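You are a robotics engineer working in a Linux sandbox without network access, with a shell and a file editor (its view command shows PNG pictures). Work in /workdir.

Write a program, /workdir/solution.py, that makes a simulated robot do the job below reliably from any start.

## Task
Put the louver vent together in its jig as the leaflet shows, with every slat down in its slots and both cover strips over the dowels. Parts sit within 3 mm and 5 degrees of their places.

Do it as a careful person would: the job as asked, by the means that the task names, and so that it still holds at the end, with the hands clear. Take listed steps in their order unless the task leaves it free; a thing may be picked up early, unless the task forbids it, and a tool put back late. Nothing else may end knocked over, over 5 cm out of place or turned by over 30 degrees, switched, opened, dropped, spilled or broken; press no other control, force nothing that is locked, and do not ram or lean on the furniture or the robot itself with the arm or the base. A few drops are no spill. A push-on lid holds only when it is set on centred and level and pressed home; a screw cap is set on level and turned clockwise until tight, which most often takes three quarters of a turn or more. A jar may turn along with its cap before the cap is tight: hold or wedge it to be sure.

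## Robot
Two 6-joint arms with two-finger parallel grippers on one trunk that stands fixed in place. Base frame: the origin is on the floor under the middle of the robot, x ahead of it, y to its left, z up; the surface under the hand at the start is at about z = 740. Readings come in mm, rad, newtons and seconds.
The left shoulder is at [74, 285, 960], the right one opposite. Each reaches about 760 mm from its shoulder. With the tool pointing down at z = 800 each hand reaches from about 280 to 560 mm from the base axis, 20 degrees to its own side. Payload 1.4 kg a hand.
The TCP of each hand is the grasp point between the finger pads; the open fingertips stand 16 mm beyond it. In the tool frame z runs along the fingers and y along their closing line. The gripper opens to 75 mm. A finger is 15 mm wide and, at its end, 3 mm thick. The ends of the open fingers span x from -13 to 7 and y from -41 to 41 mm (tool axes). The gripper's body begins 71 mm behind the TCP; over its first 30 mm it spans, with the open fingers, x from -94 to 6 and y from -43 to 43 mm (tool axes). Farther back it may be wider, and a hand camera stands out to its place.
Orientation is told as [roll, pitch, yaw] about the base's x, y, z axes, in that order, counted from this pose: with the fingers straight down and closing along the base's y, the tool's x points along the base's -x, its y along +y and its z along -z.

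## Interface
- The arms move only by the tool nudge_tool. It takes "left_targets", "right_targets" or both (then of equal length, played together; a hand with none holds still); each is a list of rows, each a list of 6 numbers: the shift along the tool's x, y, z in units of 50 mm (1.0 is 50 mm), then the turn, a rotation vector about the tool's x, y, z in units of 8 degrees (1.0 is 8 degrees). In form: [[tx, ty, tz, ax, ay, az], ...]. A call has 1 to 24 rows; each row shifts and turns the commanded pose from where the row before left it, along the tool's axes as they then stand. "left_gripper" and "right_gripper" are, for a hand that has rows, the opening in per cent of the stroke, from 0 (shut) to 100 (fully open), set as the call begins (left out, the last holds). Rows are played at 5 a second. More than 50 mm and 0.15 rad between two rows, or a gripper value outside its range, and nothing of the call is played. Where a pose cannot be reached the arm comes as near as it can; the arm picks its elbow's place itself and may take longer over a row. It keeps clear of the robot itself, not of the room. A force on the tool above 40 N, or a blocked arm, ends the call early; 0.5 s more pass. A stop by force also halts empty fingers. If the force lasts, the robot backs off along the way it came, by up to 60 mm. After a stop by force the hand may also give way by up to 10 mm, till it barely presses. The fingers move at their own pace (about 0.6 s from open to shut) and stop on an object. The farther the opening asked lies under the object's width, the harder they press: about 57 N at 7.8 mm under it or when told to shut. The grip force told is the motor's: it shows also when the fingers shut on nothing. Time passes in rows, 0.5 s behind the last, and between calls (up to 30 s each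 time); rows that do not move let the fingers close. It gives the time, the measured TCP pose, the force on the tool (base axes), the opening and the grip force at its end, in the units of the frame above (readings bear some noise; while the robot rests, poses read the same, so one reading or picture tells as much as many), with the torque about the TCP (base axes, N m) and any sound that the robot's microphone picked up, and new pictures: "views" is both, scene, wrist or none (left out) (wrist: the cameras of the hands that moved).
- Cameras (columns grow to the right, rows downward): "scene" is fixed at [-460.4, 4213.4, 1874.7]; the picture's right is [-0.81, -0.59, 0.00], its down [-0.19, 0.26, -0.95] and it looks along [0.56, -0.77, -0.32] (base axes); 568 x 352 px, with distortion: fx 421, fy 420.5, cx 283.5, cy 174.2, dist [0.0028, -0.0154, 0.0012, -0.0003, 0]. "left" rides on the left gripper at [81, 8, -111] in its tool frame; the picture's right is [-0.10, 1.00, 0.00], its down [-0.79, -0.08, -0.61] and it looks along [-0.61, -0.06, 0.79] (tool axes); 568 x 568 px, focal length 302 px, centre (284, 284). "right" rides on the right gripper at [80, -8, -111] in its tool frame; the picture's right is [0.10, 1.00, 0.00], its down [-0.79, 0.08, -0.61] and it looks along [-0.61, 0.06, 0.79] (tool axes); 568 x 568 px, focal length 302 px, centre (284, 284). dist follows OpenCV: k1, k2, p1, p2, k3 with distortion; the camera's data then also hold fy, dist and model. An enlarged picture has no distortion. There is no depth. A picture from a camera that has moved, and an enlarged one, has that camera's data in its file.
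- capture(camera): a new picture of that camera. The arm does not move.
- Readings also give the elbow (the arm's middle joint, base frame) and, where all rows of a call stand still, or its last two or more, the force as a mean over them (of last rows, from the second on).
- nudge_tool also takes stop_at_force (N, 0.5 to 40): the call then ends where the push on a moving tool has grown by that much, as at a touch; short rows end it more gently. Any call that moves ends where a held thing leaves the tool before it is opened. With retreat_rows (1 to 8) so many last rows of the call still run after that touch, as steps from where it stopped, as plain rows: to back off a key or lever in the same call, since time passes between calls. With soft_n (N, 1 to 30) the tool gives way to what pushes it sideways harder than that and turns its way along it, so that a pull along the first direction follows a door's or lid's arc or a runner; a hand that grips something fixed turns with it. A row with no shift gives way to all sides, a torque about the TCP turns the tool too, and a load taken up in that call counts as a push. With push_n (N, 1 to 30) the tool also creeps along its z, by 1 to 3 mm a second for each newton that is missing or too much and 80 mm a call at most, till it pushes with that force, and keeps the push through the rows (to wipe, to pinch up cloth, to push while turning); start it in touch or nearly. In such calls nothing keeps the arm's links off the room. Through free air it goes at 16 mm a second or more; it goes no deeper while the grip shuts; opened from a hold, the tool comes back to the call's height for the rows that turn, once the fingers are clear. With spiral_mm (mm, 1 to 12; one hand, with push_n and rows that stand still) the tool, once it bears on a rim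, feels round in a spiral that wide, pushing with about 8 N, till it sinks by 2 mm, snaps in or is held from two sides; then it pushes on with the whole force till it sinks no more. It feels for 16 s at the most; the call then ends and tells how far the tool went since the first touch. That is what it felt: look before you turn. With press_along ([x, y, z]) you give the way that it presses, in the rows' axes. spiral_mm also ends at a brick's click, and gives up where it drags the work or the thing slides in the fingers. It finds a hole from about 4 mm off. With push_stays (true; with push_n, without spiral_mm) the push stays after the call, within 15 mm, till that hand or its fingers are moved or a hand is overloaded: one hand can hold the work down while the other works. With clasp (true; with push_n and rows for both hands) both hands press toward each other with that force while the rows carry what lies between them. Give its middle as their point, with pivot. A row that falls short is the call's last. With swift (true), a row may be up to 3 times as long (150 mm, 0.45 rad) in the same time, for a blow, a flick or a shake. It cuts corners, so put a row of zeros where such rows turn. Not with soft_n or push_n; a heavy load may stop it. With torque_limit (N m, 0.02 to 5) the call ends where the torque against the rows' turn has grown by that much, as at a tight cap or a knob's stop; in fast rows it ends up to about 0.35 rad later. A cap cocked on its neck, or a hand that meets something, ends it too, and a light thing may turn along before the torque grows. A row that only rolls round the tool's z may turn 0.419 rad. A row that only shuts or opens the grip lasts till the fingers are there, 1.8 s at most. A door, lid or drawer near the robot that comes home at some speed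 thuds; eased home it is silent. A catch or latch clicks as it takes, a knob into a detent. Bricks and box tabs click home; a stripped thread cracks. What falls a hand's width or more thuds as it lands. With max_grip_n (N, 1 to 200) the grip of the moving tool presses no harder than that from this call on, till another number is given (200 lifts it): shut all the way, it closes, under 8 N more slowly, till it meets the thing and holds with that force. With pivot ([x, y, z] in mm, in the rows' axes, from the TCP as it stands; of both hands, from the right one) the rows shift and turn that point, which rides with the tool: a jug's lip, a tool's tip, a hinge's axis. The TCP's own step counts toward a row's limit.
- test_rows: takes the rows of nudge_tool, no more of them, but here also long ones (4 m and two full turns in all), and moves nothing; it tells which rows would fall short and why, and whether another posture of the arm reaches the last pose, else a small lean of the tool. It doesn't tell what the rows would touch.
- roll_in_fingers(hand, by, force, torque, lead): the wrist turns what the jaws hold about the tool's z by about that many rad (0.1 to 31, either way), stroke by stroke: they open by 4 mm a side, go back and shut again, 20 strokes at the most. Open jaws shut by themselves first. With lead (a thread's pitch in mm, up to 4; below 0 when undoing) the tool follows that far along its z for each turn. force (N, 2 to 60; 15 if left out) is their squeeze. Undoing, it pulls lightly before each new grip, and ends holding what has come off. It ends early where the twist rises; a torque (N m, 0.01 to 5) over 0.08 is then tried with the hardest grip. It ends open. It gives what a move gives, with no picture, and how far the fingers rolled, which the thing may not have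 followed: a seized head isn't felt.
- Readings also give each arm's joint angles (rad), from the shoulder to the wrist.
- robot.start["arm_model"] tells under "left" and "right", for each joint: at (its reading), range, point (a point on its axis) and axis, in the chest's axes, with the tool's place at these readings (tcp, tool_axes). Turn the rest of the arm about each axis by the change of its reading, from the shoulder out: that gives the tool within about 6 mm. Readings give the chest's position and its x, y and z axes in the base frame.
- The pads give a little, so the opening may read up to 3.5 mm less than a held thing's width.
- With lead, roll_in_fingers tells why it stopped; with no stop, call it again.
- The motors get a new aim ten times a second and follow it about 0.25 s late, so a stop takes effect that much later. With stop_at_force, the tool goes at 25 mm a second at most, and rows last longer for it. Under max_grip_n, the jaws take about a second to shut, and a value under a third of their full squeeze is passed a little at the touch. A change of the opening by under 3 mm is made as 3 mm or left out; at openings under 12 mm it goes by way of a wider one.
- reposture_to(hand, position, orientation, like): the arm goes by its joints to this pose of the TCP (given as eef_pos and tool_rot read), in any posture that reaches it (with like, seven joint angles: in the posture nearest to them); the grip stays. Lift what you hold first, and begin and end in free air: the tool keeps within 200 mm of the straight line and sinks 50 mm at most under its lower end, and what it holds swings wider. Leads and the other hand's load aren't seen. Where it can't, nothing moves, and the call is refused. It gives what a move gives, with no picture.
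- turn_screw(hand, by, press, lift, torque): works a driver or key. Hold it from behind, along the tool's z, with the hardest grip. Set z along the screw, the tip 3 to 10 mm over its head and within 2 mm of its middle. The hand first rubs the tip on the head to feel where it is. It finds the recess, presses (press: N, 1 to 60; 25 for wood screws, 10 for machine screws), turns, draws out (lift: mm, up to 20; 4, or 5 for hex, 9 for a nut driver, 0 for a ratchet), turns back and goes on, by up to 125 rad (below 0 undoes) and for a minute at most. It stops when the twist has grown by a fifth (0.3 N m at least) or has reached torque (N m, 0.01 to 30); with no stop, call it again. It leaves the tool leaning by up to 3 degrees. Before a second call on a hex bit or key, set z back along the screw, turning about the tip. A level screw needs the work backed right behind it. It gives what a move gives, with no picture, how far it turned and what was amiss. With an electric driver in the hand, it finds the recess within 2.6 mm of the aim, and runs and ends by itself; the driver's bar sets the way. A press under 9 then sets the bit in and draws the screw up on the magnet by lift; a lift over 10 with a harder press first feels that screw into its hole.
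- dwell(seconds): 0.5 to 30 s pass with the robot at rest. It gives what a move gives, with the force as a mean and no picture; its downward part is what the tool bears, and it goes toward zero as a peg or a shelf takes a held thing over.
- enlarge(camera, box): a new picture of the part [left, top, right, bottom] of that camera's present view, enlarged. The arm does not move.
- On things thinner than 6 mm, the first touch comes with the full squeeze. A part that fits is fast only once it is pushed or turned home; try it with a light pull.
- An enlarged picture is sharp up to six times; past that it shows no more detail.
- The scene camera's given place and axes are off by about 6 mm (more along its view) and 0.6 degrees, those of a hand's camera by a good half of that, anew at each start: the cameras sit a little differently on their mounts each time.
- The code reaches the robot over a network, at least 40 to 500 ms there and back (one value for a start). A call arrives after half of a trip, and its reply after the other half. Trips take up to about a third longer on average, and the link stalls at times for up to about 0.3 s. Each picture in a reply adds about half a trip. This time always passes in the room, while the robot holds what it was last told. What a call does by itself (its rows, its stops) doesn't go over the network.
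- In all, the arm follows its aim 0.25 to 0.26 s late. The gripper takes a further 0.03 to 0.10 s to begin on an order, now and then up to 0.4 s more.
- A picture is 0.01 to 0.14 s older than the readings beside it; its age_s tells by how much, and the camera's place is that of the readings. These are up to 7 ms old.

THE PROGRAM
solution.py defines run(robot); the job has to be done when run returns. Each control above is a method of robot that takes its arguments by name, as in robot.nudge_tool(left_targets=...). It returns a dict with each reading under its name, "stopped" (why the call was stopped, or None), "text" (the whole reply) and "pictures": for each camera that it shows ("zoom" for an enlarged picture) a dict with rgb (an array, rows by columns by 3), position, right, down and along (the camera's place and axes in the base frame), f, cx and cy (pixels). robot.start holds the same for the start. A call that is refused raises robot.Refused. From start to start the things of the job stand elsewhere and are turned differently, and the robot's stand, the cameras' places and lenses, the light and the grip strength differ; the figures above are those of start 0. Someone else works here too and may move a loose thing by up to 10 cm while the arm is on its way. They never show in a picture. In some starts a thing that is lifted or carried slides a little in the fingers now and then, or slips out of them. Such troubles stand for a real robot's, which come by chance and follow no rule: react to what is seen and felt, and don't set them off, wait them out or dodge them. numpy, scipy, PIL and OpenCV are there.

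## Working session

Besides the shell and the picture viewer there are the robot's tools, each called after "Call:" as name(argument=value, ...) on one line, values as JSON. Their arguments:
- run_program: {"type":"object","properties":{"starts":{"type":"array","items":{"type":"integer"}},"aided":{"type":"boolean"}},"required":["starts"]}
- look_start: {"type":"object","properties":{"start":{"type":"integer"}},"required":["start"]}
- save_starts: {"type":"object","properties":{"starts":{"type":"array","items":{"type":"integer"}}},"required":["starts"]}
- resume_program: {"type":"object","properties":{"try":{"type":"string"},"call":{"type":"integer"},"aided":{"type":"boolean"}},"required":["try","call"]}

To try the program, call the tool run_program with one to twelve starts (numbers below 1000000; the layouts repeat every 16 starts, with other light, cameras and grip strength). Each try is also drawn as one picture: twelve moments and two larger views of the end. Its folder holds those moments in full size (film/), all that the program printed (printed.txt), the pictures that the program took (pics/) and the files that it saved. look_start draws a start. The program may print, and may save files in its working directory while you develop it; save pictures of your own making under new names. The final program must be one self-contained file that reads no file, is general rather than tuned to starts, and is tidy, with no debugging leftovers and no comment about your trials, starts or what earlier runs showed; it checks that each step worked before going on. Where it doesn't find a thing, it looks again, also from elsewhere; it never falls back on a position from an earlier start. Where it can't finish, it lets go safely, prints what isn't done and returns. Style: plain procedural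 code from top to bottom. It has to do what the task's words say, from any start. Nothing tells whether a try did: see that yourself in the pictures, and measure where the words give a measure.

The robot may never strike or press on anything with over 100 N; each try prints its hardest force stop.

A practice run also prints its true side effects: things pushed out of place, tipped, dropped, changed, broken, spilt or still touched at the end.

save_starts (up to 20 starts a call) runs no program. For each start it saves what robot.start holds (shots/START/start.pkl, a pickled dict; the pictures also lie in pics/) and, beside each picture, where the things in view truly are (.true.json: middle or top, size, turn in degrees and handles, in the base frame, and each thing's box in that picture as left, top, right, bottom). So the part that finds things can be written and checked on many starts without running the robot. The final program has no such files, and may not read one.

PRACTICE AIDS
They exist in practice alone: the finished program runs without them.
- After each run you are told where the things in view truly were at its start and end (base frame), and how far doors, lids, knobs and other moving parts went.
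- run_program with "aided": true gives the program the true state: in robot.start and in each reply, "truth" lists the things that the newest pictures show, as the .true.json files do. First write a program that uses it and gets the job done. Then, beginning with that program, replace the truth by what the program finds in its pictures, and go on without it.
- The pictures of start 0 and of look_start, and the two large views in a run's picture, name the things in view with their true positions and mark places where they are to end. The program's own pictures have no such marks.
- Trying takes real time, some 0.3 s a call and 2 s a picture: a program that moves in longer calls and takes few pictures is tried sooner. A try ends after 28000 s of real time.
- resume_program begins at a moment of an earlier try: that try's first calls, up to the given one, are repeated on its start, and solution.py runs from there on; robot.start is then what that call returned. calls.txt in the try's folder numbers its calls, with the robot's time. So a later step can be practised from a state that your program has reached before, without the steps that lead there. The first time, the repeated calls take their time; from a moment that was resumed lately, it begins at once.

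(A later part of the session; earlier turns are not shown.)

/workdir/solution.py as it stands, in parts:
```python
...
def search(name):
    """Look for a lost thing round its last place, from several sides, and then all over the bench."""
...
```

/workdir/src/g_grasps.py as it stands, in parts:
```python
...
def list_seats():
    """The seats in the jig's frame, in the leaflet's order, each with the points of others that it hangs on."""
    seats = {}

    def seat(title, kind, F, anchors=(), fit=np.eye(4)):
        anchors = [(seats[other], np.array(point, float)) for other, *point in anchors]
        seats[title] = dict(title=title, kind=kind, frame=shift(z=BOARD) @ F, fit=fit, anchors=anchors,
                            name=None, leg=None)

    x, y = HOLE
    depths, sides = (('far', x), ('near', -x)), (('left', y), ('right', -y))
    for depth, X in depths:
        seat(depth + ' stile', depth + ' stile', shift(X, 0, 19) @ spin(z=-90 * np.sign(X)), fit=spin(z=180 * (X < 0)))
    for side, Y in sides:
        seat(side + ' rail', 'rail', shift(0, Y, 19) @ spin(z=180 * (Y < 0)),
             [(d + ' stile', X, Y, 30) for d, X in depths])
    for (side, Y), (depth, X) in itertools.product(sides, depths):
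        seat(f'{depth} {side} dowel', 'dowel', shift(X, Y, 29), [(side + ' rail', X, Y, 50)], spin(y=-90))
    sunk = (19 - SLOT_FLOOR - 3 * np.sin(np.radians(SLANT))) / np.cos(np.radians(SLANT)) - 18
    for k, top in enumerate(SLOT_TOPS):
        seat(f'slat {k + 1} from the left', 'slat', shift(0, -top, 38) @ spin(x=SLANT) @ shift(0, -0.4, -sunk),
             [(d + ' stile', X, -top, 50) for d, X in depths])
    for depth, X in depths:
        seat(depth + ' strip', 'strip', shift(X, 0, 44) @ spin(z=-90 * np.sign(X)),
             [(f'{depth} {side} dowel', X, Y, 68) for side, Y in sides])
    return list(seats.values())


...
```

```bash
cd /workdir && tools/build.sh clean && awk 'length>120{print FILENAME": "FNR}' solution.py; python3 - <<'E'
import ast,re,collections
s=open('/workdir/solution.py').read();t=ast.parse(s)
names=collections.Counter(n.id for n in ast.walk(t) if isinstance(n,ast.Name) and isinstance(n.ctx,ast.Load))
top=[n.name for n in t.body if isinstance(n,(ast.FunctionDef,ast.ClassDef))]+[x.id for n in t.body if isinstance(n,ast.Assign) for tt in n.targets for x in ast.walk(tt) if isinstance(x,ast.Name)]+[a.asname or a.name for n in t.body if isinstance(n,(ast.Import,ast.ImportFrom)) for a in n.names]
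print('unused top',[n for n in top if not names[n]]);print('dups',[n for n,c in collections.Counter(top).items() if c>1])
import builtins
for f in t.body:
    if isinstance(f,ast.FunctionDef):
        st={n.id for n in ast.walk(f) if isinstance(n,ast.Name) and isinstance(n.ctx,ast.Store)}|{a.arg for n in ast.walk(f) if isinstance(n,ast.arguments) for a in n.args}|{n.name for n in ast.walk(f) if isinstance(n,(ast.FunctionDef,ast.ExceptHandler)) and n is not f and n.name}
        ld={n.id for n in ast.walk(f) if isinstance(n,ast.Name) and isinstance(n.ctx,ast.Load)}
        u=st-ld-{'_'};m=ld-st-set(top)-set(dir(builtins));sh=st&set(top)
        if u or m or sh: print(f.name,'unused',u,'undefined',m,'shadows',sh)
print([l for l in s.split('\n') if re.search(r'print\(|open\(|truth|trial run|start \d',l)])
E
cat src/b_models.py src/c_filter.py
```

```text
2434 solution.py
unused top ['run']
dups []
grid unused set() undefined {'axes'} shadows set()
play unused set() undefined {'options'} shadows set()
list_seats unused set() undefined set() shadows {'sunk'}
reach_cost unused set() undefined {'tools'} shadows set()
["    print(f'The {hand} hand could not be drawn back.')", "        print(f'Stopped: {why}. Not done:', ', '.join(seat['title'] for seat in JOB['seats'] if not seat['name']) + '.')"]


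# ---------------------------------------------------------------- shapes of the things
# A part's frame lies in its middle, x along it and z up as it sits in the vent. The jig's frame
# lies on the table, x away from the robot and y to the left.

BOARD = 12.6                   # the jig's floor over the table
STOP = (121.0, 169.0, 12.8)    # inner faces of the red stops, and their height
PAD = (81.0, 129.0, 3.0)       # the raised middle of the jig
HOLE = (101.0, 149.0)          # the dowels' places
SLANT = 40.0                   # of the slots from upright, in degrees
SLOT_TOPS = -92.3 + 30.54 * np.arange(8)
SLOT_WIDTH = 9.2               # along the stile
SLOT_FLOOR = -13.6
# Sections of a finger: height in the tool frame, its back edge and its thickness.
FINGER = np.array([(16, -8.4, 1.6), (6, -17.5, 3.3), (0, -21.6, 4.4), (-10.7, -28.2, 6.3), (-26, -38, 12.6),
                   (-36, -55, 20), (-45, -73, 25), (-57, -94, 28)])
FINGER_FRONT = 7.0


def hull(points):
    planes = ConvexHull(np.array(points, float)).equations
    return planes[np.unique(np.round(planes, 4), axis=0, return_index=True)[1]]


def corners(half):
    return np.array(list(itertools.product((-1, 1), repeat=3))) * half


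def block(xs, ys, zs):
    return hull(list(itertools.product(xs, ys, zs)))


def line(a, b, n, weight=1.0):
    """Edge samples: rows of place, direction and weight."""
    a, b = np.array(a, float), np.array(b, float)
    inset = 1 / max(np.linalg.norm(b - a), 4)
    t = inset + (1 - 2 * inset) * (np.arange(n) + 0.5) / n
    return np.c_[a + t[:, None] * (b - a), np.tile(unit(b - a), (n, 1)), np.full(n, weight)]


def loop(points, counts, weight=1.0):
    return np.vstack([line(points[k], points[(k + 1) % len(points)], n, weight)
                      for k, n in enumerate(counts) if n])


def rim(x, y, z, counts, weight=1.0):
    return loop([(x, y, z), (-x, y, z), (-x, -y, z), (x, -y, z)], counts * 2, weight)


def ring(x, z, radius):
    t = np.arange(12) * np.pi / 6
    return np.c_[triple(x + radius * np.cos(t), radius * np.sin(t), z), triple(-np.sin(t), np.cos(t), 0), 1 + 0 * t]


def bar(half, along, across):
    x, y, z = half
    edges = [rim(x, y, h, [along, across]) for h in (z, -z)]
    edges += [line((a, b, -z), (a, b, z), max(2, int(z / 3))) for a in (-x, x) for b in (-y, y)]
    return edges, [block((-x, x), (-y, y), (-z, z))]


def jig_shape():
    x, y, height = STOP
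    edges, solids = [], []
    for sx, sy in itertools.product((-1, 1), repeat=2):
        outline = np.array([(x, y), (x - 60.5, y), (x - 60.5, y + 17), (x + 17, y + 17),
                            (x + 17, y - 50.5), (x, y - 50.5)]) * (sx, sy)
        heights = (BOARD, BOARD + height)
        edges += [loop([(*p, z) for p in outline], [6, 3, 8, 8, 3, 6]) for z in heights]
        edges += [line((*p, heights[0]), (*p, heights[1]), 2) for p in outline[1:]]
        solids += [block(outline[[1, 3], 0], outline[[1, 3], 1], heights),
                   block(outline[[3, 5], 0], outline[[3, 5], 1], heights)]
    for x, y, z in ((*PAD[:2], BOARD + PAD[2]), (141.8, 190.0, BOARD)):
        edges.append(rim(x, y, z, [10, 16], 0.5))
        solids.append(block((-x, x), (-y, y), (0, z - 0.5)))
    return edges, solids


def stile_shape(side):
    """The slots open toward side * y and their tops lean toward +x."""
    out, face, back = -19 * side, 19 * side, 9 * side
    lean = (19 - SLOT_FLOOR) * np.tan(np.radians(SLANT))
    edges = [line((-130, out, 19), (130, out, 19), 26)]
    edges += [line((-168, y, -19), (168, y, -19), 16, 0.5) for y in (out, face)]
    solids = [block((-168, 168), (out, back), (-19, 0)), block((-130, 130), (out, back), (-19, 19)),
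              block((-168, 168), (out, face), (-19, SLOT_FLOOR))]
    for s in (-1, 1):
        edges += [line((130 * s, out, 19), (130 * s, face, 19), 6), ring(HOLE[1] * s, 0, 5),
                  loop([(130 * s, out, 0), (168 * s, out, 0), (168 * s, face, 0), (130 * s, face, 0)], [5, 6, 5, 0])]
        for y in (out, face):
            edges += [line((130 * s, y, 0), (130 * s, y, 19), 3), line((168 * s, y, -19), (168 * s, y, 0), 3)]
        solids.append(block((130 * s, 168 * s), (out, face), (-19, 0)))
    for a, b in zip(SLOT_TOPS - SLOT_WIDTH / 2, SLOT_TOPS + SLOT_WIDTH / 2):
        edges += [loop([(a, face, 19), (a, back, 19), (b, back, 19), (b, face, 19)], [2, 2, 2, 0]),
                  loop([(a, face, 19), (a - lean, face, SLOT_FLOOR), (b - lean, face, SLOT_FLOOR), (b, face, 19)],
                       [4, 1, 4, 0])]
    for a, b in zip(np.r_[-130, SLOT_TOPS + SLOT_WIDTH / 2], np.r_[SLOT_TOPS - SLOT_WIDTH / 2, 130]):
        edges.append(line((a, face, 19), (b, face, 19), 3))
        section = [(x, 19) for x in (a, b)] + [(x - lean * (abs(x) < 130), SLOT_FLOOR) for x in (a, b)]
        solids.append(hull([(x, y, z) for x, z in section for y in (back, face)]))
    return edges, solids


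def rail_shape():
    edges = [rim(120, 19, 19, [24, 6])]
    for s in (-1, 1):
        edges += [ring(HOLE[0] * s, 19, 5), line((-81.7, 19 * s, -19), (81.7, 19 * s, -19), 10, 0.5),
                  loop([(81.7 * s, -19, 0), (120 * s, -19, 0), (120 * s, 19, 0), (81.7 * s, 19, 0)], [4, 4, 4, 0])]
        for y in (-19, 19):
            edges += [line((81.7 * s, y, 0), (81.7 * s, y, -19), 3), line((120 * s, y, 19), (120 * s, y, 0), 3)]
    return edges, [block((-120, 120), (-19, 19), (0, 19)), block((-81.7, 81.7), (-19, 19), (-19, 19))]


def dowel_shape():
    """Its outline as seen from +z; the model is turned about x to face each camera."""
    edges = [line((-27, y, 0), (27, y, 0), 14) for y in (-5, 5)]
    return edges, [block((-29, 29), (-3.5, 3.5), (-3.5, 3.5))]


def leaflet_shape():
    foot, top = [(x, y, -132.5) for x in (-210, 210) for y in (-96.5, 96.5)], [(-210, 0, 132.5), (210, 0, 132.5)]
    edges = [line(foot[k], foot[k + 2], 40) for k in (0, 1)]
    edges += [line(p, top[k // 2], 24) for k, p in enumerate(foot)]
    return edges, [hull(foot + top)]


def finger_points(side):
    return np.array([(x, side * y, z) for z, back, thick in FINGER for x in (back, FINGER_FRONT) for y in (0, thick)])


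def finger_shape(side):
    """Its edges are those that the hand's own camera sees against the room when it is open."""
    outer = [(FINGER_FRONT, side * thick, z) for z, back, thick in FINGER[:5]]
    inner = [(back, 0, z) for z, back, thick in FINGER[:5]]
    edges = [line(row[k], row[k + 1], 4) for row in (outer, inner) for k in range(4)]
    edges.append(line((FINGER_FRONT, -side, 16), (FINGER_FRONT, 2.6 * side, 16), 2))
    points = finger_points(side)
    return edges, [hull(points[:16]), hull(points[12:])]


def build_models():
    strip = bar((168, 17, 6), 28, 5)
    strip[0].extend(ring(HOLE[1] * s, z, 5.6) for s in (-1, 1) for z in (-6, 6))
    palm = [block((-94, 8), (-62, 62), (-101, -55)), block((-90, 2), (-46, 46), (-215, -100)),
            block((0, 102), (-24, 24), (-138, -102))]
    shapes = {
        'jig': (jig_shape(), (142, 190, BOARD)),
        'near stile': (stile_shape(1), (168, 19, 19)),
        'far stile': (stile_shape(-1), (168, 19, 19)),
        'rail': (rail_shape(), (120, 19, 19)),
        'strip': (strip, (168, 17, 6)),
        'slat': (bar((91.5, 3, 18), 18, 2), (91.5, 3, 18)),
        'dowel': (dowel_shape(), (29, 5, 5)),
        'comb': (bar((70, 112, 10), 6, 8), (70, 112, 10)),
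        'block': (bar((90, 19, 11), 16, 4), (90, 19, 11)),
        'leaflet': (leaflet_shape(), (210, 96.5, 132.5)),
        'finger+': (finger_shape(1), (94, 28, 57)),
        'finger-': (finger_shape(-1), (94, 28, 57)),
        'palm': (([np.zeros((0, 7))], palm), (102, 62, 215)),
        'link': (bar((34, 34, 34), 1, 1), (34, 34, 34)),
        'beam': (([np.zeros((0, 7))], [block((-200, 160), (-545, 545), (770, 859))]), (200, 545, 859)),
        'mast': (([np.zeros((0, 7))], [block((-70, 35), (-40, 40), (859, 1600))]), (70, 40, 1600)),
    }
    for kind, ((edges, solids), half) in shapes.items():
        most = max(len(s) for s in solids)
        padded = [np.pad(s, ((0, most - len(s)), (0, 0)), 'edge') for s in solids]
        MODEL[kind] = dict(edges=np.vstack(edges), solids=np.array(padded), half=np.array(half, float))


# ---------------------------------------------------------------- the filter
# Each node is a frame that hangs on a parent: the floor (None), a hand or another node. Its error
# is a twist in its own axes. A hand's true pose follows from its reading and the arm's errors.

PLAY = spread(1.2, 0.2)        # what the arm's error model leaves over at any one posture


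def new_states(sigmas):
    P = JOB['P']
    JOB['P'] = np.pad(P, (0, len(sigmas)))
    at = slice(len(P), len(P) + len(sigmas))
    JOB['P'][at, at] = np.diag(np.square(sigmas))
    return at


def set_node(name, parent, T, sigmas, kind=None):
    """Make a node, or start it afresh, at the pose T in its parent's frame."""
    if name not in NODE:
        NODE[name] = dict(at=new_states(sigmas), kind=kind)
    at, P = NODE[name]['at'], JOB['P']
    P[at], P[:, at] = 0, 0
    P[at, at] = np.diag(np.square(sigmas))
    NODE[name].update(parent=parent, T=T, known=True)


def loosen(name, sigmas, about=np.eye(4)):
    """Add doubt to a node, told in a frame that has the given pose in the node's own."""
    at, root = NODE[name]['at'], adjoint(about) * sigmas
    JOB['P'][at, at] += root @ root.T


def start_filter(start):
    JOB.update(P=np.zeros((0, 0)), rng=np.random.default_rng(1), shyness=0, bench=None, in_vain=[])
    for hand in HANDS:
        learn_arm(start, hand)
        ARM[hand].update(read=reading(start, hand), command=reading(start, hand), bias=np.zeros(6),
                         at=new_states([0.035] * 6 + [0, 0.002, 0.003, 0.025, 0.025, 0.02]))
        set_node(hand + ' base', None, np.eye(4), np.zeros(6))
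        loosen(hand + ' base', spread(6, 1.2), frame(ARM[hand]['base'] + UP * ARM[hand]['shoulder'][1]))
        set_node(hand + ' play', None, np.eye(4), PLAY)
        mount = inv(ARM[hand]['read']) @ camera_pose(start['pictures'][hand])
        set_node(hand + ' camera', hand, mount, spread(3, 0.45))
    take_reading(start)


def reading(reply, hand):
    R = Rotation.from_euler('xyz', reply[hand + '_tool_rot']).as_matrix() @ np.diag([-1.0, 1.0, -1.0])
    return frame(reply[hand + '_eef_pos'], R)


def camera_pose(picture):
    axes = np.c_[picture['right'], picture['down'], picture['along']]
    return frame(picture['position'], Rotation.from_matrix(axes).as_matrix())


def take_reading(reply):
    """Follow the arms to their new readings; the farther one went, the less its play is known."""
    JOB['reply'] = {key: value for key, value in reply.items() if key != 'pictures'}
    for hand in HANDS:
        arm, node = ARM[hand], NODE[hand + ' play']
        T = reading(reply, hand)
        mm, degrees = gap(arm['read'], T)
        far = mm / 200 + degrees / 35
        keep = np.exp(-far ** 2 / (far + 0.5))
        node['T'] = twist(keep * untwist(node['T']))
        JOB['P'][node['at']] *= keep
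        JOB['P'][:, node['at']] *= keep
        loosen(hand + ' play', PLAY * np.sqrt(1 - keep ** 2))
        arm.update(read=T, angles=angles(hand, T)[0], width=reply[hand + '_width'], true=None)


def tool_state(hand):
    arm = ARM[hand]
    if arm['true'] is None:
        T, points, axes = true_pose(hand, arm['angles'])
        joints = np.c_[np.cross(points, axes), axes].T
        arm['true'] = T, np.c_[joints, joints * weight_torques(hand, arm['angles'])]
    return arm['true']


def pose(name):
    if name is None:
        return np.eye(4)
    if name in HANDS:
        return tool_state(name)[0]
    return pose(NODE[name]['parent']) @ NODE[name]['T']


def influence(name):
    """How a frame's pose in the room moves with each state of the filter."""
    if name is None:
        return np.zeros((6, len(JOB['P'])))
    if name in HANDS:
        B = influence(name + ' base')
        B[:, NODE[name + ' play']['at']] = adjoint(pose(name))
        B[:, ARM[name]['at']] = tool_state(name)[1]
        return B
    B = influence(NODE[name]['parent'])
    B[:, NODE[name]['at']] += adjoint(pose(name))
    return B


def relation(name, other, offset=np.eye(4)):
    """How the twist of a frame against another moves with the states, in the first one's axes."""
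    return adjoint(inv(pose(name) @ offset)) @ (influence(name) - influence(other))


def absorb(A, H, g, floor):
    """Take in a measurement of the twist A x, given by its information H and gradient g."""
    P = JOB['P']
    PA = P @ A.T
    K = PA @ np.linalg.inv(np.eye(6) + H @ (A @ PA + np.diag(floor ** 2)))
    dx = K @ g
    P -= K @ H @ PA.T
    JOB['P'] = (P + P.T) / 2
    for node in NODE.values():
        node['T'] = node['T'] @ twist(dx[node['at']])
    for arm in ARM.values():
        arm.update(errors=arm['errors'] + dx[arm['at']], true=None)


def snapshot():
    return JOB['P'].copy(), {k: dict(v) for k, v in NODE.items()}, {k: dict(v) for k, v in ARM.items()}


def restore(saved):
    JOB['P'] = saved[0].copy()
    for table, kept in zip((NODE, ARM), saved[1:]):
        table.clear()
        table.update({k: dict(v) for k, v in kept.items()})


def known(name):
    return name is None or name in HANDS or NODE[name]['known'] and known(NODE[name]['parent'])


def things():
    return [name for name, node in NODE.items() if node['kind'] and known(name)]


def family(name):
    """A thing and what stands in it."""
    return [name] + [n for n, node in NODE.items() if node['parent'] == name and node['known']]
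```

```bash
cd /workdir && sed -i 's/    sunk = (19 - SLOT_FLOOR/    down = (19 - SLOT_FLOOR/; s/shift(0, -0.4, -sunk)/shift(0, -0.4, -down)/' src/g_grasps.py && grep -n "down" src/g_grasps.py && tools/build.sh clean && rm -rf src_029 && cp -r src src_029 && cp solution.py clean_029.py && df -h /workdir | tail -1
```

```text
64:    down = (19 - SLOT_FLOOR - 3 * np.sin(np.radians(SLANT))) / np.cos(np.radians(SLANT)) - 18
66:        seat(f'slat {k + 1} from the left', 'slat', shift(0, -top, 38) @ spin(x=SLANT) @ shift(0, -0.4, -down),
2434 solution.py
/dev/vda        252G   17G   65G  21% /
```

Call:
run_program(starts=[1000,1001,1002,1003,1004,1005,1006,1007,1008,1009,1010,1011])

```text
start 1000: the program ran to its end; ended at 2449 s after 1063 calls; force stops 1, the hardest at 40 N; side effects: none; picture: runs/029_start1000/film.png
truly, at the start (base frame, mm): slotted stile middle [526.0, 78.0, 759.0], turned -89.0 degrees; short rail middle [491.0, -271.0, 759.0], turned -95.0 degrees; cover strip middle [424.0, 434.0, 746.0], turned 0.0 degrees; slotted stile middle [366.0, 341.0, 759.0], turned -8.0 degrees; short rail middle [664.0, -325.0, 759.0], turned 46.0 degrees; cover strip middle [424.0, 551.0, 746.0], turned -20.0 degrees; louver slat middle [197.0, -249.0, 766.0], turned 90.0 degrees; louver slat middle [225.0, -248.0, 766.0], turned 90.0 degrees; louver slat middle [253.0, -246.0, 766.0], turned 90.0 degrees; louver slat middle [281.0, -245.0, 766.0], turned 90.0 degrees; louver slat middle [309.0, -244.0, 766.0], turned 90.0 degrees; louver slat middle [337.0, -242.0, 766.0], turned 90.0 degrees; louver slat middle [365.0, -241.0, 766.0], turned 90.0 degrees; louver slat middle [393.0, -239.0, 766.0], turned 90.0 degrees; dowel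 middle [257.0, -383.0, 774.0], turned -110.0 degrees; dowel middle [299.0, -399.0, 774.0], turned -110.0 degrees
truly, at the end (base frame, mm): slotted stile middle [258.0, 71.0, 771.0], turned -90.0 degrees; short rail middle [359.0, 220.0, 771.0], turned 180.0 degrees; cover strip middle [460.0, 70.0, 796.0], turned -90.0 degrees; slotted stile middle [461.0, 70.0, 771.0], turned -90.0 degrees; short rail middle [360.0, -79.0, 771.0], turned 0.0 degrees; cover strip middle [258.0, 71.0, 796.0], turned -90.0 degrees; louver slat middle [360.0, -36.0, 772.0], turned -90.0 degrees; louver slat middle [360.0, -5.0, 772.0], turned -90.0 degrees; louver slat middle [360.0, 25.0, 772.0], turned -90.0 degrees; louver slat middle [359.0, 56.0, 772.0], turned -90.0 degrees; louver slat middle [359.0, 86.0, 772.0], turned -90.0 degrees; louver slat middle [359.0, 117.0, 772.0], turned -90.0 degrees; louver slat middle [359.0, 147.0, 772.0], turned -90.0 degrees; louver slat middle [359.0, 178.0, 772.0], turned -90.0 degrees; dowel middle [461.0, -79.0, 781.0], turned 61.0 degrees; dowel middle [259.0, -79.0, 781.0], turned 75.0 degrees

start 1001: the program ran to its end; ended at 2020 s after 846 calls; force stops 0; side effects: none; picture: runs/029_start1001/film.png
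truly, at the start (base frame, mm): slotted stile middle [437.0, 255.0, 759.0], turned 0.0 degrees; short rail middle [416.0, -517.0, 759.0], turned -179.0 degrees; cover strip middle [465.0, 441.0, 746.0], turned -4.0 degrees; slotted stile middle [409.0, 325.0, 759.0], turned 0.0 degrees; short rail middle [654.0, -322.0, 759.0], turned 91.0 degrees; cover strip middle [518.0, 526.0, 746.0], turned 2.0 degrees; louver slat middle [250.0, -273.0, 766.0], turned 90.0 degrees; louver slat middle [278.0, -273.0, 766.0], turned 90.0 degrees; louver slat middle [306.0, -273.0, 766.0], turned 90.0 degrees; louver slat middle [334.0, -273.0, 766.0], turned 90.0 degrees; louver slat middle [362.0, -273.0, 766.0], turned 90.0 degrees; louver slat middle [390.0, -273.0, 766.0], turned 90.0 degrees; louver slat middle [418.0, -273.0, 766.0], turned 90.0 degrees; louver slat middle [446.0, -274.0, 766.0], turned 90.0 degrees; dowel middle [354.0, -446.0, 774.0], turned -78.0 degrees; dowel middle [398.0, -437.0, 774.0], turned -78.0 degrees
truly, at the end (base frame, mm): slotted stile middle [309.0, 21.0, 771.0], turned -90.0 degrees; short rail middle [409.0, 170.0, 771.0], turned 180.0 degrees; cover strip middle [511.0, 21.0, 796.0], turned -90.0 degrees; slotted stile middle [511.0, 21.0, 771.0], turned -90.0 degrees; short rail middle [410.0, -129.0, 771.0], turned 0.0 degrees; cover strip middle [308.0, 21.0, 796.0], turned -90.0 degrees; louver slat middle [410.0, -86.0, 772.0], turned -90.0 degrees; louver slat middle [410.0, -55.0, 772.0], turned -90.0 degrees; louver slat middle [410.0, -25.0, 772.0], turned -90.0 degrees; louver slat middle [410.0, 6.0, 772.0], turned -90.0 degrees; louver slat middle [411.0, 36.0, 772.0], turned -90.0 degrees; louver slat middle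 [410.0, 67.0, 772.0], turned -90.0 degrees; louver slat middle [410.0, 97.0, 772.0], turned -90.0 degrees; louver slat middle [410.0, 128.0, 772.0], turned -90.0 degrees; dowel middle [308.0, 170.0, 781.0], turned 149.0 degrees; dowel middle [511.0, -128.0, 781.0], turned -30.0 degrees

start 1002: the program ran to its end; ended at 2361 s after 968 calls; force stops 0; side effects: none; picture: runs/029_start1002/film.png
truly, at the start (base frame, mm): slotted stile middle [537.0, 358.0, 759.0], turned -3.0 degrees; short rail middle [616.0, -233.0, 759.0], turned -94.0 degrees; cover strip middle [536.0, 512.0, 746.0], turned -1.0 degrees; slotted stile middle [529.0, 447.0, 759.0], turned 0.0 degrees; short rail middle [788.0, -321.0, 759.0], turned -51.0 degrees; cover strip middle [575.0, 600.0, 746.0], turned -2.0 degrees; louver slat middle [358.0, -195.0, 766.0], turned 178.0 degrees; louver slat middle [386.0, -197.0, 766.0], turned 176.0 degrees; louver slat middle [414.0, -199.0, 766.0], turned 176.0 degrees; louver slat middle [442.0, -201.0, 766.0], turned 178.0 degrees; louver slat middle [470.0, -203.0, 766.0], turned 178.0 degrees; louver slat middle [498.0, -205.0, 766.0], turned 176.0 degrees; louver slat middle [526.0, -207.0, 766.0], turned 178.0 degrees; louver slat middle [554.0, -209.0, 766.0], turned 178.0 degrees; dowel middle [371.0, -351.0, 774.0], turned -86.0 degrees; dowel block middle [438.0, -346.0, 751.0], turned -86.0 degrees
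truly, at the end (base frame, mm): slotted stile middle [408.0, 120.0, 771.0], turned -90.0 degrees; short rail middle [509.0, 270.0, 771.0], turned 0.0 degrees; cover strip middle [610.0, 121.0, 796.0], turned -90.0 degrees; slotted stile middle [611.0, 121.0, 771.0], turned -90.0 degrees; short rail middle [509.0, -29.0, 771.0], turned 0.0 degrees; cover strip middle [408.0, 121.0, 796.0], turned -90.0 degrees; louver slat middle [509.0, 228.0, 772.0], turned -90.0 degrees; louver slat middle [510.0, 197.0, 772.0], turned -90.0 degrees; louver slat middle [509.0, 167.0, 772.0], turned -90.0 degrees; louver slat middle [510.0, 136.0, 772.0], turned -90.0 degrees; louver slat middle [509.0, 106.0, 772.0], turned -90.0 degrees; louver slat middle [510.0, 75.0, 772.0], turned -90.0 degrees; louver slat middle [511.0, 45.0, 772.0], turned -90.0 degrees; louver slat middle [510.0, 14.0, 772.0], turned -90.0 degrees; dowel middle [408.0, -28.0, 781.0], turned 0.0 degrees; dowel middle [610.0, -28.0, 781.0], turned -135.0 degrees

start 1003: the program ran to its end; ended at 2142 s after 845 calls; force stops 0; side effects: none; picture: runs/029_start1003/film.png
truly, at the start (base frame, mm): slotted stile middle [416.0, 300.0, 759.0], turned 2.0 degrees; short rail middle [636.0, -193.0, 759.0], turned -90.0 degrees; slotted stile middle [453.0, 378.0, 759.0], turned 5.0 degrees; short rail middle [515.0, -253.0, 759.0], turned -91.0 degrees; cover strip middle [536.0, 577.0, 746.0], turned -27.0 degrees; louver slat middle [264.0, -221.0, 766.0], turned 90.0 degrees; louver slat middle [292.0, -222.0, 766.0], turned 90.0 degrees; louver slat middle [320.0, -223.0, 766.0], turned 90.0 degrees; louver slat middle [348.0, -224.0, 766.0], turned 90.0 degrees;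 louver slat middle [376.0, -225.0, 766.0], turned 90.0 degrees; louver slat middle [404.0, -226.0, 766.0], turned 90.0 degrees; louver slat middle [432.0, -227.0, 766.0], turned 90.0 degrees; louver slat middle [460.0, -228.0, 766.0], turned 90.0 degrees; dowel middle [356.0, -414.0, 774.0], turned -97.0 degrees; dowel middle [400.0, -419.0, 774.0], turned -97.0 degrees; dowel middle [445.0, -425.0, 774.0], turned -97.0 degrees
truly, at the end (base frame, mm): slotted stile middle [308.0, 71.0, 771.0], turned -90.0 degrees; short rail middle [410.0, -79.0, 771.0], turned 0.0 degrees; cover strip middle [510.0, 70.0, 796.0], turned -90.0 degrees; slotted stile middle [511.0, 71.0, 771.0], turned -90.0 degrees; short rail middle [410.0, 220.0, 771.0], turned 0.0 degrees; cover strip middle [309.0, 70.0, 796.0], turned -90.0 degrees; louver slat middle [410.0, -36.0, 772.0], turned -90.0 degrees; louver slat middle [410.0, -5.0, 772.0], turned -90.0 degrees; louver slat middle [411.0, 25.0, 772.0], turned -90.0 degrees; louver slat middle [411.0, 56.0, 772.0], turned -90.0 degrees; louver slat middle [410.0, 86.0, 772.0], turned -90.0 degrees; louver slat middle [410.0, 117.0, 772.0], turned -90.0 degrees; louver slat middle [410.0, 147.0, 772.0], turned -90.0 degrees; louver slat middle [409.0, 178.0, 772.0], turned -90.0 degrees; dowel middle [511.0, -78.0, 781.0], turned -15.0 degrees; dowel middle [309.0, -79.0, 781.0], turned 135.0 degrees

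start 1004: the program ran to its end; ended at 2398 s after 892 calls; force stops 0; side effects: none; picture: runs/029_start1004/film.png
truly, at the start (base frame, mm): slotted stile middle [387.0, 343.0, 759.0], turned -3.0 degrees; short rail middle [355.0, -423.0, 759.0], turned 176.0 degrees; cover strip middle [356.0, 502.0, 746.0], turned 1.0 degrees; slotted stile middle [399.0, 425.0, 759.0], turned 0.0 degrees; short rail middle [523.0, -299.0, 759.0], turned -95.0 degrees; cover strip middle [423.0, 619.0, 746.0], turned -172.0 degrees; louver slat middle [227.0, -202.0, 766.0], turned 178.0 degrees; louver slat middle [255.0, -199.0, 766.0], turned 178.0 degrees; louver slat middle [283.0, -196.0, 766.0], turned 178.0 degrees; louver slat middle [311.0, -193.0, 766.0], turned 178.0 degrees; louver slat middle [339.0, -190.0, 766.0], turned 178.0 degrees; louver slat middle [367.0, -187.0, 766.0], turned 178.0 degrees; louver slat middle [394.0, -184.0, 766.0], turned 178.0 degrees; louver slat middle [422.0, -181.0, 766.0], turned 178.0 degrees; dowel middle [265.0, -360.0, 774.0], turned -85.0 degrees; dowel middle [310.0, -356.0, 774.0], turned -85.0 degrees
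truly, at the end (base frame, mm): slotted stile middle [258.0, 121.0, 771.0], turned -90.0 degrees; short rail middle [360.0, -29.0, 771.0], turned 180.0 degrees; cover strip middle [460.0, 120.0, 796.0], turned -90.0 degrees; slotted stile middle [461.0, 121.0, 771.0], turned -90.0 degrees; short rail middle [359.0, 270.0, 771.0], turned 180.0 degrees; cover strip middle [259.0, 121.0, 796.0], turned 90.0 degrees; louver slat middle [360.0, 14.0, 772.0], turned -90.0 degrees; louver slat middle [359.0, 45.0, 772.0], turned -90.0 degrees; louver slat middle [359.0, 75.0, 772.0], turned -90.0 degrees; louver slat middle [359.0, 106.0, 772.0], turned -90.0 degrees; louver slat middle [360.0, 136.0, 772.0], turned -90.0 degrees; louver slat middle [360.0, 167.0, 772.0], turned -90.0 degrees; louver slat middle [360.0, 197.0, 772.0], turned -90.0 degrees; louver slat middle [359.0, 228.0, 772.0], turned -90.0 degrees; dowel middle [259.0, -28.0, 781.0], turned 59.0 degrees; dowel middle [461.0, -29.0, 781.0], turned -90.0 degrees

start 1005: the program ran to its end; ended at 2245 s after 943 calls; force stops 0; side effects: none; picture: runs/029_start1005/film.png
truly, at the start (base frame, mm): slotted stile middle [546.0, 346.0, 759.0], turned -3.0 degrees; short rail middle [606.0, -193.0, 759.0], turned -92.0 degrees; cover strip middle [569.0, 505.0, 746.0], turned 4.0 degrees; slotted stile middle [533.0, 430.0, 759.0], turned -4.0 degrees; short rail middle [687.0, -204.0, 759.0], turned 97.0 degrees; cover strip middle [570.0, 579.0, 746.0], turned 4.0 degrees; louver slat middle [349.0, -180.0, 766.0], turned 178.0 degrees; louver slat middle [377.0, -181.0, 766.0], turned 178.0 degrees; louver slat middle [405.0, -181.0, 766.0], turned 176.0 degrees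; louver slat middle [433.0, -182.0, 766.0], turned 178.0 degrees; louver slat middle [461.0, -183.0, 766.0], turned 178.0 degrees; louver slat middle [488.0, -184.0, 766.0], turned 176.0 degrees; louver slat middle [516.0, -185.0, 766.0], turned 178.0 degrees; louver slat middle [544.0, -186.0, 766.0], turned 178.0 degrees; dowel middle [425.0, -411.0, 774.0], turned -72.0 degrees; dowel middle [468.0, -396.0, 774.0], turned -72.0 degrees
truly, at the end (base frame, mm): slotted stile middle [409.0, 121.0, 771.0], turned -90.0 degrees; short rail middle [509.0, 270.0, 771.0], turned 0.0 degrees; cover strip middle [611.0, 120.0, 796.0], turned -90.0 degrees; slotted stile middle [611.0, 121.0, 771.0], turned -90.0 degrees; short rail middle [510.0, -29.0, 771.0], turned 0.0 degrees; cover strip middle [408.0, 121.0, 796.0], turned -90.0 degrees; louver slat middle [511.0, 197.0, 772.0], turned -90.0 degrees; louver slat middle [510.0, 167.0, 772.0], turned -90.0 degrees; louver slat middle [509.0, 136.0, 772.0], turned -90.0 degrees; louver slat middle [510.0, 106.0, 772.0], turned -90.0 degrees; louver slat middle [509.0, 75.0, 772.0], turned -90.0 degrees; louver slat middle [510.0, 45.0, 772.0], turned -90.0 degrees; louver slat middle [510.0, 14.0, 772.0], turned -90.0 degrees; dowel middle [409.0, -28.0, 781.0], turned 16.0 degrees; dowel middle [611.0, -29.0, 781.0], turned -30.0 degrees; dowel block middle [487.0, -389.0, 751.0], turned -72.0 degrees

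start 1006: the program ran to its end; ended at 2387 s after 888 calls; force stops 0; side effects: none; picture: runs/029_start1006/film.png
truly, at the start (base frame, mm): slotted stile middle [361.0, 310.0, 759.0], turned -4.0 degrees; short rail middle [458.0, -300.0, 759.0], turned -91.0 degrees; cover strip middle [377.0, 443.0, 746.0], turned -1.0 degrees; slotted stile middle [390.0, 379.0, 759.0], turned -1.0 degrees; short rail middle [635.0, -261.0, 759.0], turned -118.0 degrees; cover strip middle [421.0, 541.0, 746.0], turned -167.0 degrees; louver slat middle [200.0, -233.0, 766.0], turned 178.0 degrees; louver slat middle [228.0, -235.0, 766.0], turned 176.0 degrees; louver slat middle [256.0, -237.0, 766.0], turned 176.0 degrees; louver slat middle [284.0, -239.0, 766.0], turned 178.0 degrees; louver slat middle [312.0, -241.0, 766.0], turned 178.0 degrees; louver slat middle [340.0, -243.0, 766.0], turned 176.0 degrees; louver slat middle [368.0, -245.0, 766.0], turned 178.0 degrees; louver slat middle [396.0, -247.0, 766.0], turned 178.0 degrees; dowel middle [235.0, -383.0, 774.0], turned -93.0 degrees; dowel middle [280.0, -385.0, 774.0], turned -93.0 degrees
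truly, at the end (base frame, mm): slotted stile middle [258.0, 71.0, 771.0], turned -90.0 degrees; short rail middle [360.0, 220.0, 771.0], turned 180.0 degrees; cover strip middle [460.0, 71.0, 796.0], turned -90.0 degrees; slotted stile middle [461.0, 71.0, 771.0], turned -90.0 degrees; short rail middle [360.0, -79.0, 771.0], turned -180.0 degrees; cover strip middle [259.0, 71.0, 796.0], turned 90.0 degrees; louver slat middle [359.0, -36.0, 772.0], turned -90.0 degrees; louver slat middle [359.0, -5.0, 772.0], turned -90.0 degrees; louver slat middle [360.0, 25.0, 772.0], turned -90.0 degrees; louver slat middle [359.0, 56.0, 772.0], turned -90.0 degrees; louver slat middle [360.0, 86.0, 772.0], turned -90.0 degrees; louver slat middle [360.0, 117.0, 772.0], turned -90.0 degrees; louver slat middle [360.0, 147.0, 772.0], turned -90.0 degrees; louver slat middle [360.0, 178.0, 772.0], turned -90.0 degrees; dowel middle [259.0, -79.0, 781.0], turned 60.0 degrees; dowel middle [461.0, -78.0, 781.0], turned -31.0 degrees

start 1007: the program ran to its end; ended at 2308 s after 1024 calls; force stops 0; side effects: none; picture: runs/029_start1007/film.png
truly, at the start (base frame, mm): slotted stile middle [366.0, 361.0, 759.0], turned 1.0 degrees; short rail middle [497.0, -257.0, 759.0], turned -77.0 degrees; slotted stile middle [368.0, 432.0, 759.0], turned -1.0 degrees; short rail middle [683.0, -227.0, 759.0], turned -100.0 degrees; cover strip middle [359.0, 579.0, 746.0], turned -3.0 degrees; louver slat middle [203.0, -201.0, 766.0], turned -48.0 degrees; louver slat middle [231.0, -198.0, 766.0], turned -14.0 degrees; louver slat middle [259.0, -196.0, 766.0], turned -14.0 degrees; louver slat middle [286.0, -194.0, 766.0], turned -48.0 degrees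; louver slat middle [314.0, -192.0, 766.0], turned -48.0 degrees; louver slat middle [342.0, -190.0, 766.0], turned -14.0 degrees; louver slat middle [370.0, -188.0, 766.0], turned -48.0 degrees; louver slat middle [398.0, -186.0, 766.0], turned -48.0 degrees; dowel middle [264.0, -372.0, 774.0], turned -103.0 degrees; dowel middle [308.0, -382.0, 774.0], turned -103.0 degrees; dowel middle [351.0, -392.0, 774.0], turned -103.0 degrees
truly, at the end (base frame, mm): slotted stile middle [258.0, 121.0, 771.0], turned -90.0 degrees; short rail middle [360.0, 270.0, 771.0], turned -180.0 degrees; cover strip middle [460.0, 121.0, 796.0], turned 90.0 degrees; slotted stile middle [461.0, 121.0, 771.0], turned -90.0 degrees; short rail middle [359.0, -29.0, 771.0], turned 0.0 degrees; cover strip middle [258.0, 120.0, 796.0], turned -90.0 degrees; louver slat middle [359.0, 14.0, 772.0], turned -90.0 degrees; louver slat middle [359.0, 45.0, 772.0], turned 90.0 degrees; louver slat middle [359.0, 75.0, 772.0], turned -90.0 degrees; louver slat middle [359.0, 106.0, 772.0], turned -90.0 degrees; louver slat middle [360.0, 136.0, 772.0], turned -90.0 degrees; louver slat middle [359.0, 167.0, 772.0], turned -90.0 degrees; louver slat middle [360.0, 197.0, 772.0], turned -90.0 degrees; louver slat middle [359.0, 228.0, 772.0], turned -90.0 degrees; dowel middle [258.0, -28.0, 781.0], turned 30.0 degrees; dowel middle [460.0, -28.0, 781.0], turned 45.0 degrees

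start 1008: the program ran to its end; ended at 1997 s after 900 calls; force stops 0; side effects: none; picture: runs/029_start1008/film.png
truly, at the start (base frame, mm): slotted stile middle [470.0, 347.0, 759.0], turned 6.0 degrees; short rail middle [579.0, -222.0, 759.0], turned -93.0 degrees; cover strip middle [470.0, 503.0, 746.0], turned 0.0 degrees; slotted stile middle [518.0, 438.0, 759.0], turned -3.0 degrees; short rail middle [713.0, -287.0, 759.0], turned 75.0 degrees; cover strip middle [543.0, 595.0, 746.0], turned -9.0 degrees; louver slat middle [311.0, -199.0, 766.0], turned -179.0 degrees; louver slat middle [339.0, -195.0, 766.0], turned -179.0 degrees; louver slat middle [367.0, -192.0, 766.0], turned -179.0 degrees; louver slat middle [395.0, -189.0, 766.0], turned -179.0 degrees; louver slat middle [423.0, -186.0, 766.0], turned -179.0 degrees; louver slat middle [450.0, -182.0, 766.0], turned -179.0 degrees; louver slat middle [478.0, -179.0, 766.0], turned -179.0 degrees; louver slat middle [506.0, -176.0, 766.0], turned -179.0 degrees; dowel middle [350.0, -348.0, 774.0], turned -123.0 degrees; dowel middle [388.0, -373.0, 774.0], turned -123.0 degrees
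truly, at the end (base frame, mm): slotted stile middle [359.0, 121.0, 771.0], turned -90.0 degrees; short rail middle [459.0, 270.0, 771.0], turned 0.0 degrees; cover strip middle [560.0, 120.0, 796.0], turned -90.0 degrees; slotted stile middle [561.0, 121.0, 771.0], turned -90.0 degrees; short rail middle [460.0, -29.0, 771.0], turned 0.0 degrees; cover strip middle [359.0, 121.0, 796.0], turned -90.0 degrees; louver slat middle [460.0, 228.0, 772.0], turned -90.0 degrees; louver slat middle [459.0, 197.0, 772.0], turned -90.0 degrees; louver slat middle [460.0, 167.0, 772.0], turned -90.0 degrees; louver slat middle [460.0, 136.0, 772.0], turned -90.0 degrees; louver slat middle [460.0, 106.0, 772.0], turned -90.0 degrees; louver slat middle [459.0, 75.0, 772.0], turned -90.0 degrees; louver slat middle [460.0, 45.0, 772.0], turned -90.0 degrees; louver slat middle [460.0, 14.0, 772.0], turned -90.0 degrees; dowel middle [359.0, -28.0, 781.0], turned 75.0 degrees; dowel middle [561.0, -29.0, 781.0], turned -90.0 degrees

start 1009: the program ran to its end; ended at 1903 s after 851 calls; force stops 0; side effects: none; picture: runs/029_start1009/film.png
truly, at the start (base frame, mm): slotted stile middle [388.0, 331.0, 759.0], turned 0.0 degrees; short rail middle [480.0, -295.0, 759.0], turned -90.0 degrees; cover strip middle [405.0, 468.0, 746.0], turned 0.0 degrees; slotted stile middle [395.0, 394.0, 759.0], turned 0.0 degrees; short rail middle [558.0, -304.0, 759.0], turned 94.0 degrees; louver slat middle [202.0, -241.0, 766.0], turned 178.0 degrees; louver slat middle [230.0, -239.0, 766.0], turned 177.0 degrees; louver slat middle [258.0, -237.0, 766.0], turned 179.0 degrees; louver slat middle [285.0, -235.0, 766.0], turned 178.0 degrees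; louver slat middle [313.0, -233.0, 766.0], turned 178.0 degrees; louver slat middle [341.0, -231.0, 766.0], turned 176.0 degrees; louver slat middle [369.0, -229.0, 766.0], turned 178.0 degrees; louver slat middle [397.0, -227.0, 766.0], turned 178.0 degrees; dowel middle [218.0, -409.0, 774.0], turned -112.0 degrees; dowel middle [260.0, -426.0, 774.0], turned -112.0 degrees; dowel middle [302.0, -443.0, 774.0], turned -112.0 degrees
truly, at the end (base frame, mm): slotted stile middle [258.0, 71.0, 771.0], turned -90.0 degrees; short rail middle [360.0, 220.0, 771.0], turned 180.0 degrees; cover strip middle [461.0, 71.0, 796.0], turned -90.0 degrees; slotted stile middle [461.0, 71.0, 771.0], turned -90.0 degrees; short rail middle [360.0, -79.0, 771.0], turned 0.0 degrees; cover strip middle [259.0, 70.0, 796.0], turned -90.0 degrees; louver slat middle [360.0, -36.0, 772.0], turned -90.0 degrees; louver slat middle [359.0, -5.0, 772.0], turned -90.0 degrees; louver slat middle [359.0, 25.0, 772.0], turned -90.0 degrees; louver slat middle [359.0, 56.0, 772.0], turned -90.0 degrees; louver slat middle [360.0, 86.0, 772.0], turned -90.0 degrees; louver slat middle [360.0, 117.0, 772.0], turned -90.0 degrees; louver slat middle [360.0, 147.0, 772.0], turned -90.0 degrees; louver slat middle [359.0, 178.0, 772.0], turned -90.0 degrees; dowel middle [259.0, -79.0, 781.0], turned 45.0 degrees; dowel middle [461.0, -78.0, 781.0], turned -31.0 degrees

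start 1010: the program ran to its end; ended at 2164 s after 936 calls; force stops 0; side effects: none; picture: runs/029_start1010/film.png
truly, at the start (base frame, mm): slotted stile middle [521.0, 289.0, 759.0], turned 174.0 degrees; short rail middle [554.0, -245.0, 759.0], turned -89.0 degrees; cover strip middle [462.0, 457.0, 746.0], turned 1.0 degrees; slotted stile middle [447.0, 382.0, 759.0], turned 2.0 degrees; short rail middle [630.0, -289.0, 759.0], turned 88.0 degrees; cover strip middle [493.0, 591.0, 746.0], turned -173.0 degrees; louver slat middle [305.0, -216.0, 766.0], turned 90.0 degrees; louver slat middle [333.0, -216.0, 766.0], turned 90.0 degrees; louver slat middle [361.0, -216.0, 766.0], turned 180.0 degrees; louver slat middle [389.0, -217.0, 766.0], turned 90.0 degrees; louver slat middle [417.0, -217.0, 766.0], turned 90.0 degrees; louver slat middle [445.0, -217.0, 766.0], turned 90.0 degrees; louver slat middle [473.0, -217.0, 766.0], turned 90.0 degrees; louver slat middle [501.0, -217.0, 766.0], turned 90.0 degrees; dowel middle [311.0, -413.0, 774.0], turned -91.0 degrees; dowel middle [356.0, -413.0, 774.0], turned -91.0 degrees
truly, at the end (base frame, mm): slotted stile middle [358.0, 71.0, 771.0], turned -90.0 degrees; short rail middle [460.0, 220.0, 771.0], turned 0.0 degrees; cover strip middle [560.0, 70.0, 796.0], turned 90.0 degrees; slotted stile middle [561.0, 71.0, 771.0], turned -90.0 degrees; short rail middle [460.0, -79.0, 771.0], turned 180.0 degrees; cover strip middle [358.0, 71.0, 796.0], turned 90.0 degrees; louver slat middle [459.0, 117.0, 772.0], turned -90.0 degrees; louver slat middle [460.0, 86.0, 772.0], turned -90.0 degrees; louver slat middle [460.0, 56.0, 772.0], turned -90.0 degrees;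 louver slat middle [459.0, 25.0, 772.0], turned -90.0 degrees; louver slat middle [459.0, -5.0, 772.0], turned -90.0 degrees; louver slat middle [460.0, -36.0, 772.0], turned -90.0 degrees; louver slat middle [460.0, 147.0, 772.0], turned -90.0 degrees; louver slat middle [460.0, 178.0, 772.0], turned -90.0 degrees; dowel middle [359.0, -78.0, 781.0], turned -30.0 degrees; dowel middle [561.0, -78.0, 781.0], turned -44.0 degrees

start 1011: the program ran to its end; ended at 2228 s after 948 calls; force stops 1, the hardest at 40 N; side effects: none; picture: runs/029_start1011/film.png
truly, at the start (base frame, mm): slotted stile middle [510.0, 323.0, 759.0], turned 3.0 degrees; short rail middle [469.0, -478.0, 759.0], turned -2.0 degrees; cover strip middle [520.0, 453.0, 746.0], turned 0.0 degrees; slotted stile middle [506.0, 399.0, 759.0], turned -1.0 degrees; short rail middle [730.0, -306.0, 759.0], turned -146.0 degrees; cover strip middle [622.0, 582.0, 746.0], turned -163.0 degrees; louver slat middle [375.0, -218.0, 766.0], turned 90.0 degrees; louver slat middle [403.0, -219.0, 766.0], turned 179.0 degrees; louver slat middle [431.0, -220.0, 766.0], turned 90.0 degrees; louver slat middle [459.0, -221.0, 766.0], turned 90.0 degrees; louver slat middle [487.0, -221.0, 766.0], turned 90.0 degrees; louver slat middle [515.0, -222.0, 766.0], turned 90.0 degrees; louver slat middle [543.0, -223.0, 766.0], turned 90.0 degrees; louver slat middle [571.0, -224.0, 766.0], turned 90.0 degrees; dowel middle [417.0, -356.0, 774.0], turned -93.0 degrees; dowel middle [462.0, -358.0, 774.0], turned -93.0 degrees
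truly, at the end (base frame, mm): slotted stile middle [408.0, 70.0, 771.0], turned -90.0 degrees; short rail middle [509.0, 219.0, 771.0], turned 180.0 degrees; cover strip middle [610.0, 70.0, 796.0], turned -90.0 degrees; slotted stile middle [611.0, 70.0, 771.0], turned -90.0 degrees; short rail middle [510.0, -79.0, 771.0], turned 180.0 degrees; cover strip middle [409.0, 72.0, 796.0], turned 90.0 degrees; louver slat middle [509.0, 177.0, 772.0], turned -90.0 degrees; louver slat middle [509.0, 147.0, 772.0], turned -90.0 degrees; louver slat middle [509.0, 116.0, 772.0], turned -90.0 degrees; louver slat middle [509.0, 86.0, 772.0], turned -90.0 degrees; louver slat middle [509.0, 55.0, 772.0], turned -90.0 degrees; louver slat middle [509.0, 25.0, 772.0], turned -90.0 degrees; louver slat middle [509.0, -6.0, 772.0], turned -90.0 degrees; louver slat middle [510.0, -36.0, 772.0], turned -90.0 degrees; dowel middle [408.0, -78.0, 781.0], turned -45.0 degrees; dowel middle [611.0, -79.0, 781.0], turned -61.0 degrees
```

```bash
cd /workdir; cmp solution.py clean_029.py && echo same; for r in runs/029_*; do echo "$r printed: [$(cat $r/printed.txt | head -3)]"; done; ls runs/029_start1005 runs/029_start1005/film; ls runs/029_start1005/pics | tail -8; head -3 runs/029_start1005/calls.txt; grep -v -E "^[0-9]+ [0-9.]+ s (dwell|capture|nudge_tool|enlarge)$" runs/029_start1000/calls.txt runs/029_start1011/calls.txt | head -20
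```

```text
same
runs/029_start1000 printed: []
runs/029_start1001 printed: []
runs/029_start1002 printed: []
runs/029_start1003 printed: []
runs/029_start1004 printed: []
runs/029_start1005 printed: []
runs/029_start1006 printed: []
runs/029_start1007 printed: []
runs/029_start1008 printed: []
runs/029_start1009 printed: []
runs/029_start1010 printed: []
runs/029_start1011 printed: []
runs/029_start1005:
calls.txt
film
film.png
pics
printed.txt
solution.py

runs/029_start1005/film:
00_0s.png
01_53s.png
02_110s.png
03_209s.png
04_327s.png
05_518s.png
06_759s.png
07_934s.png
08_1158s.png
09_1506s.png
10_1852s.png
11_2245s.png
988_right.json
988_right.png
990_left.json
990_left.png
997_right.json
997_right.png
999_left.json
999_left.png
1 2.1 s nudge_tool
2 3.3 s dwell
3 3.6 s capture
```

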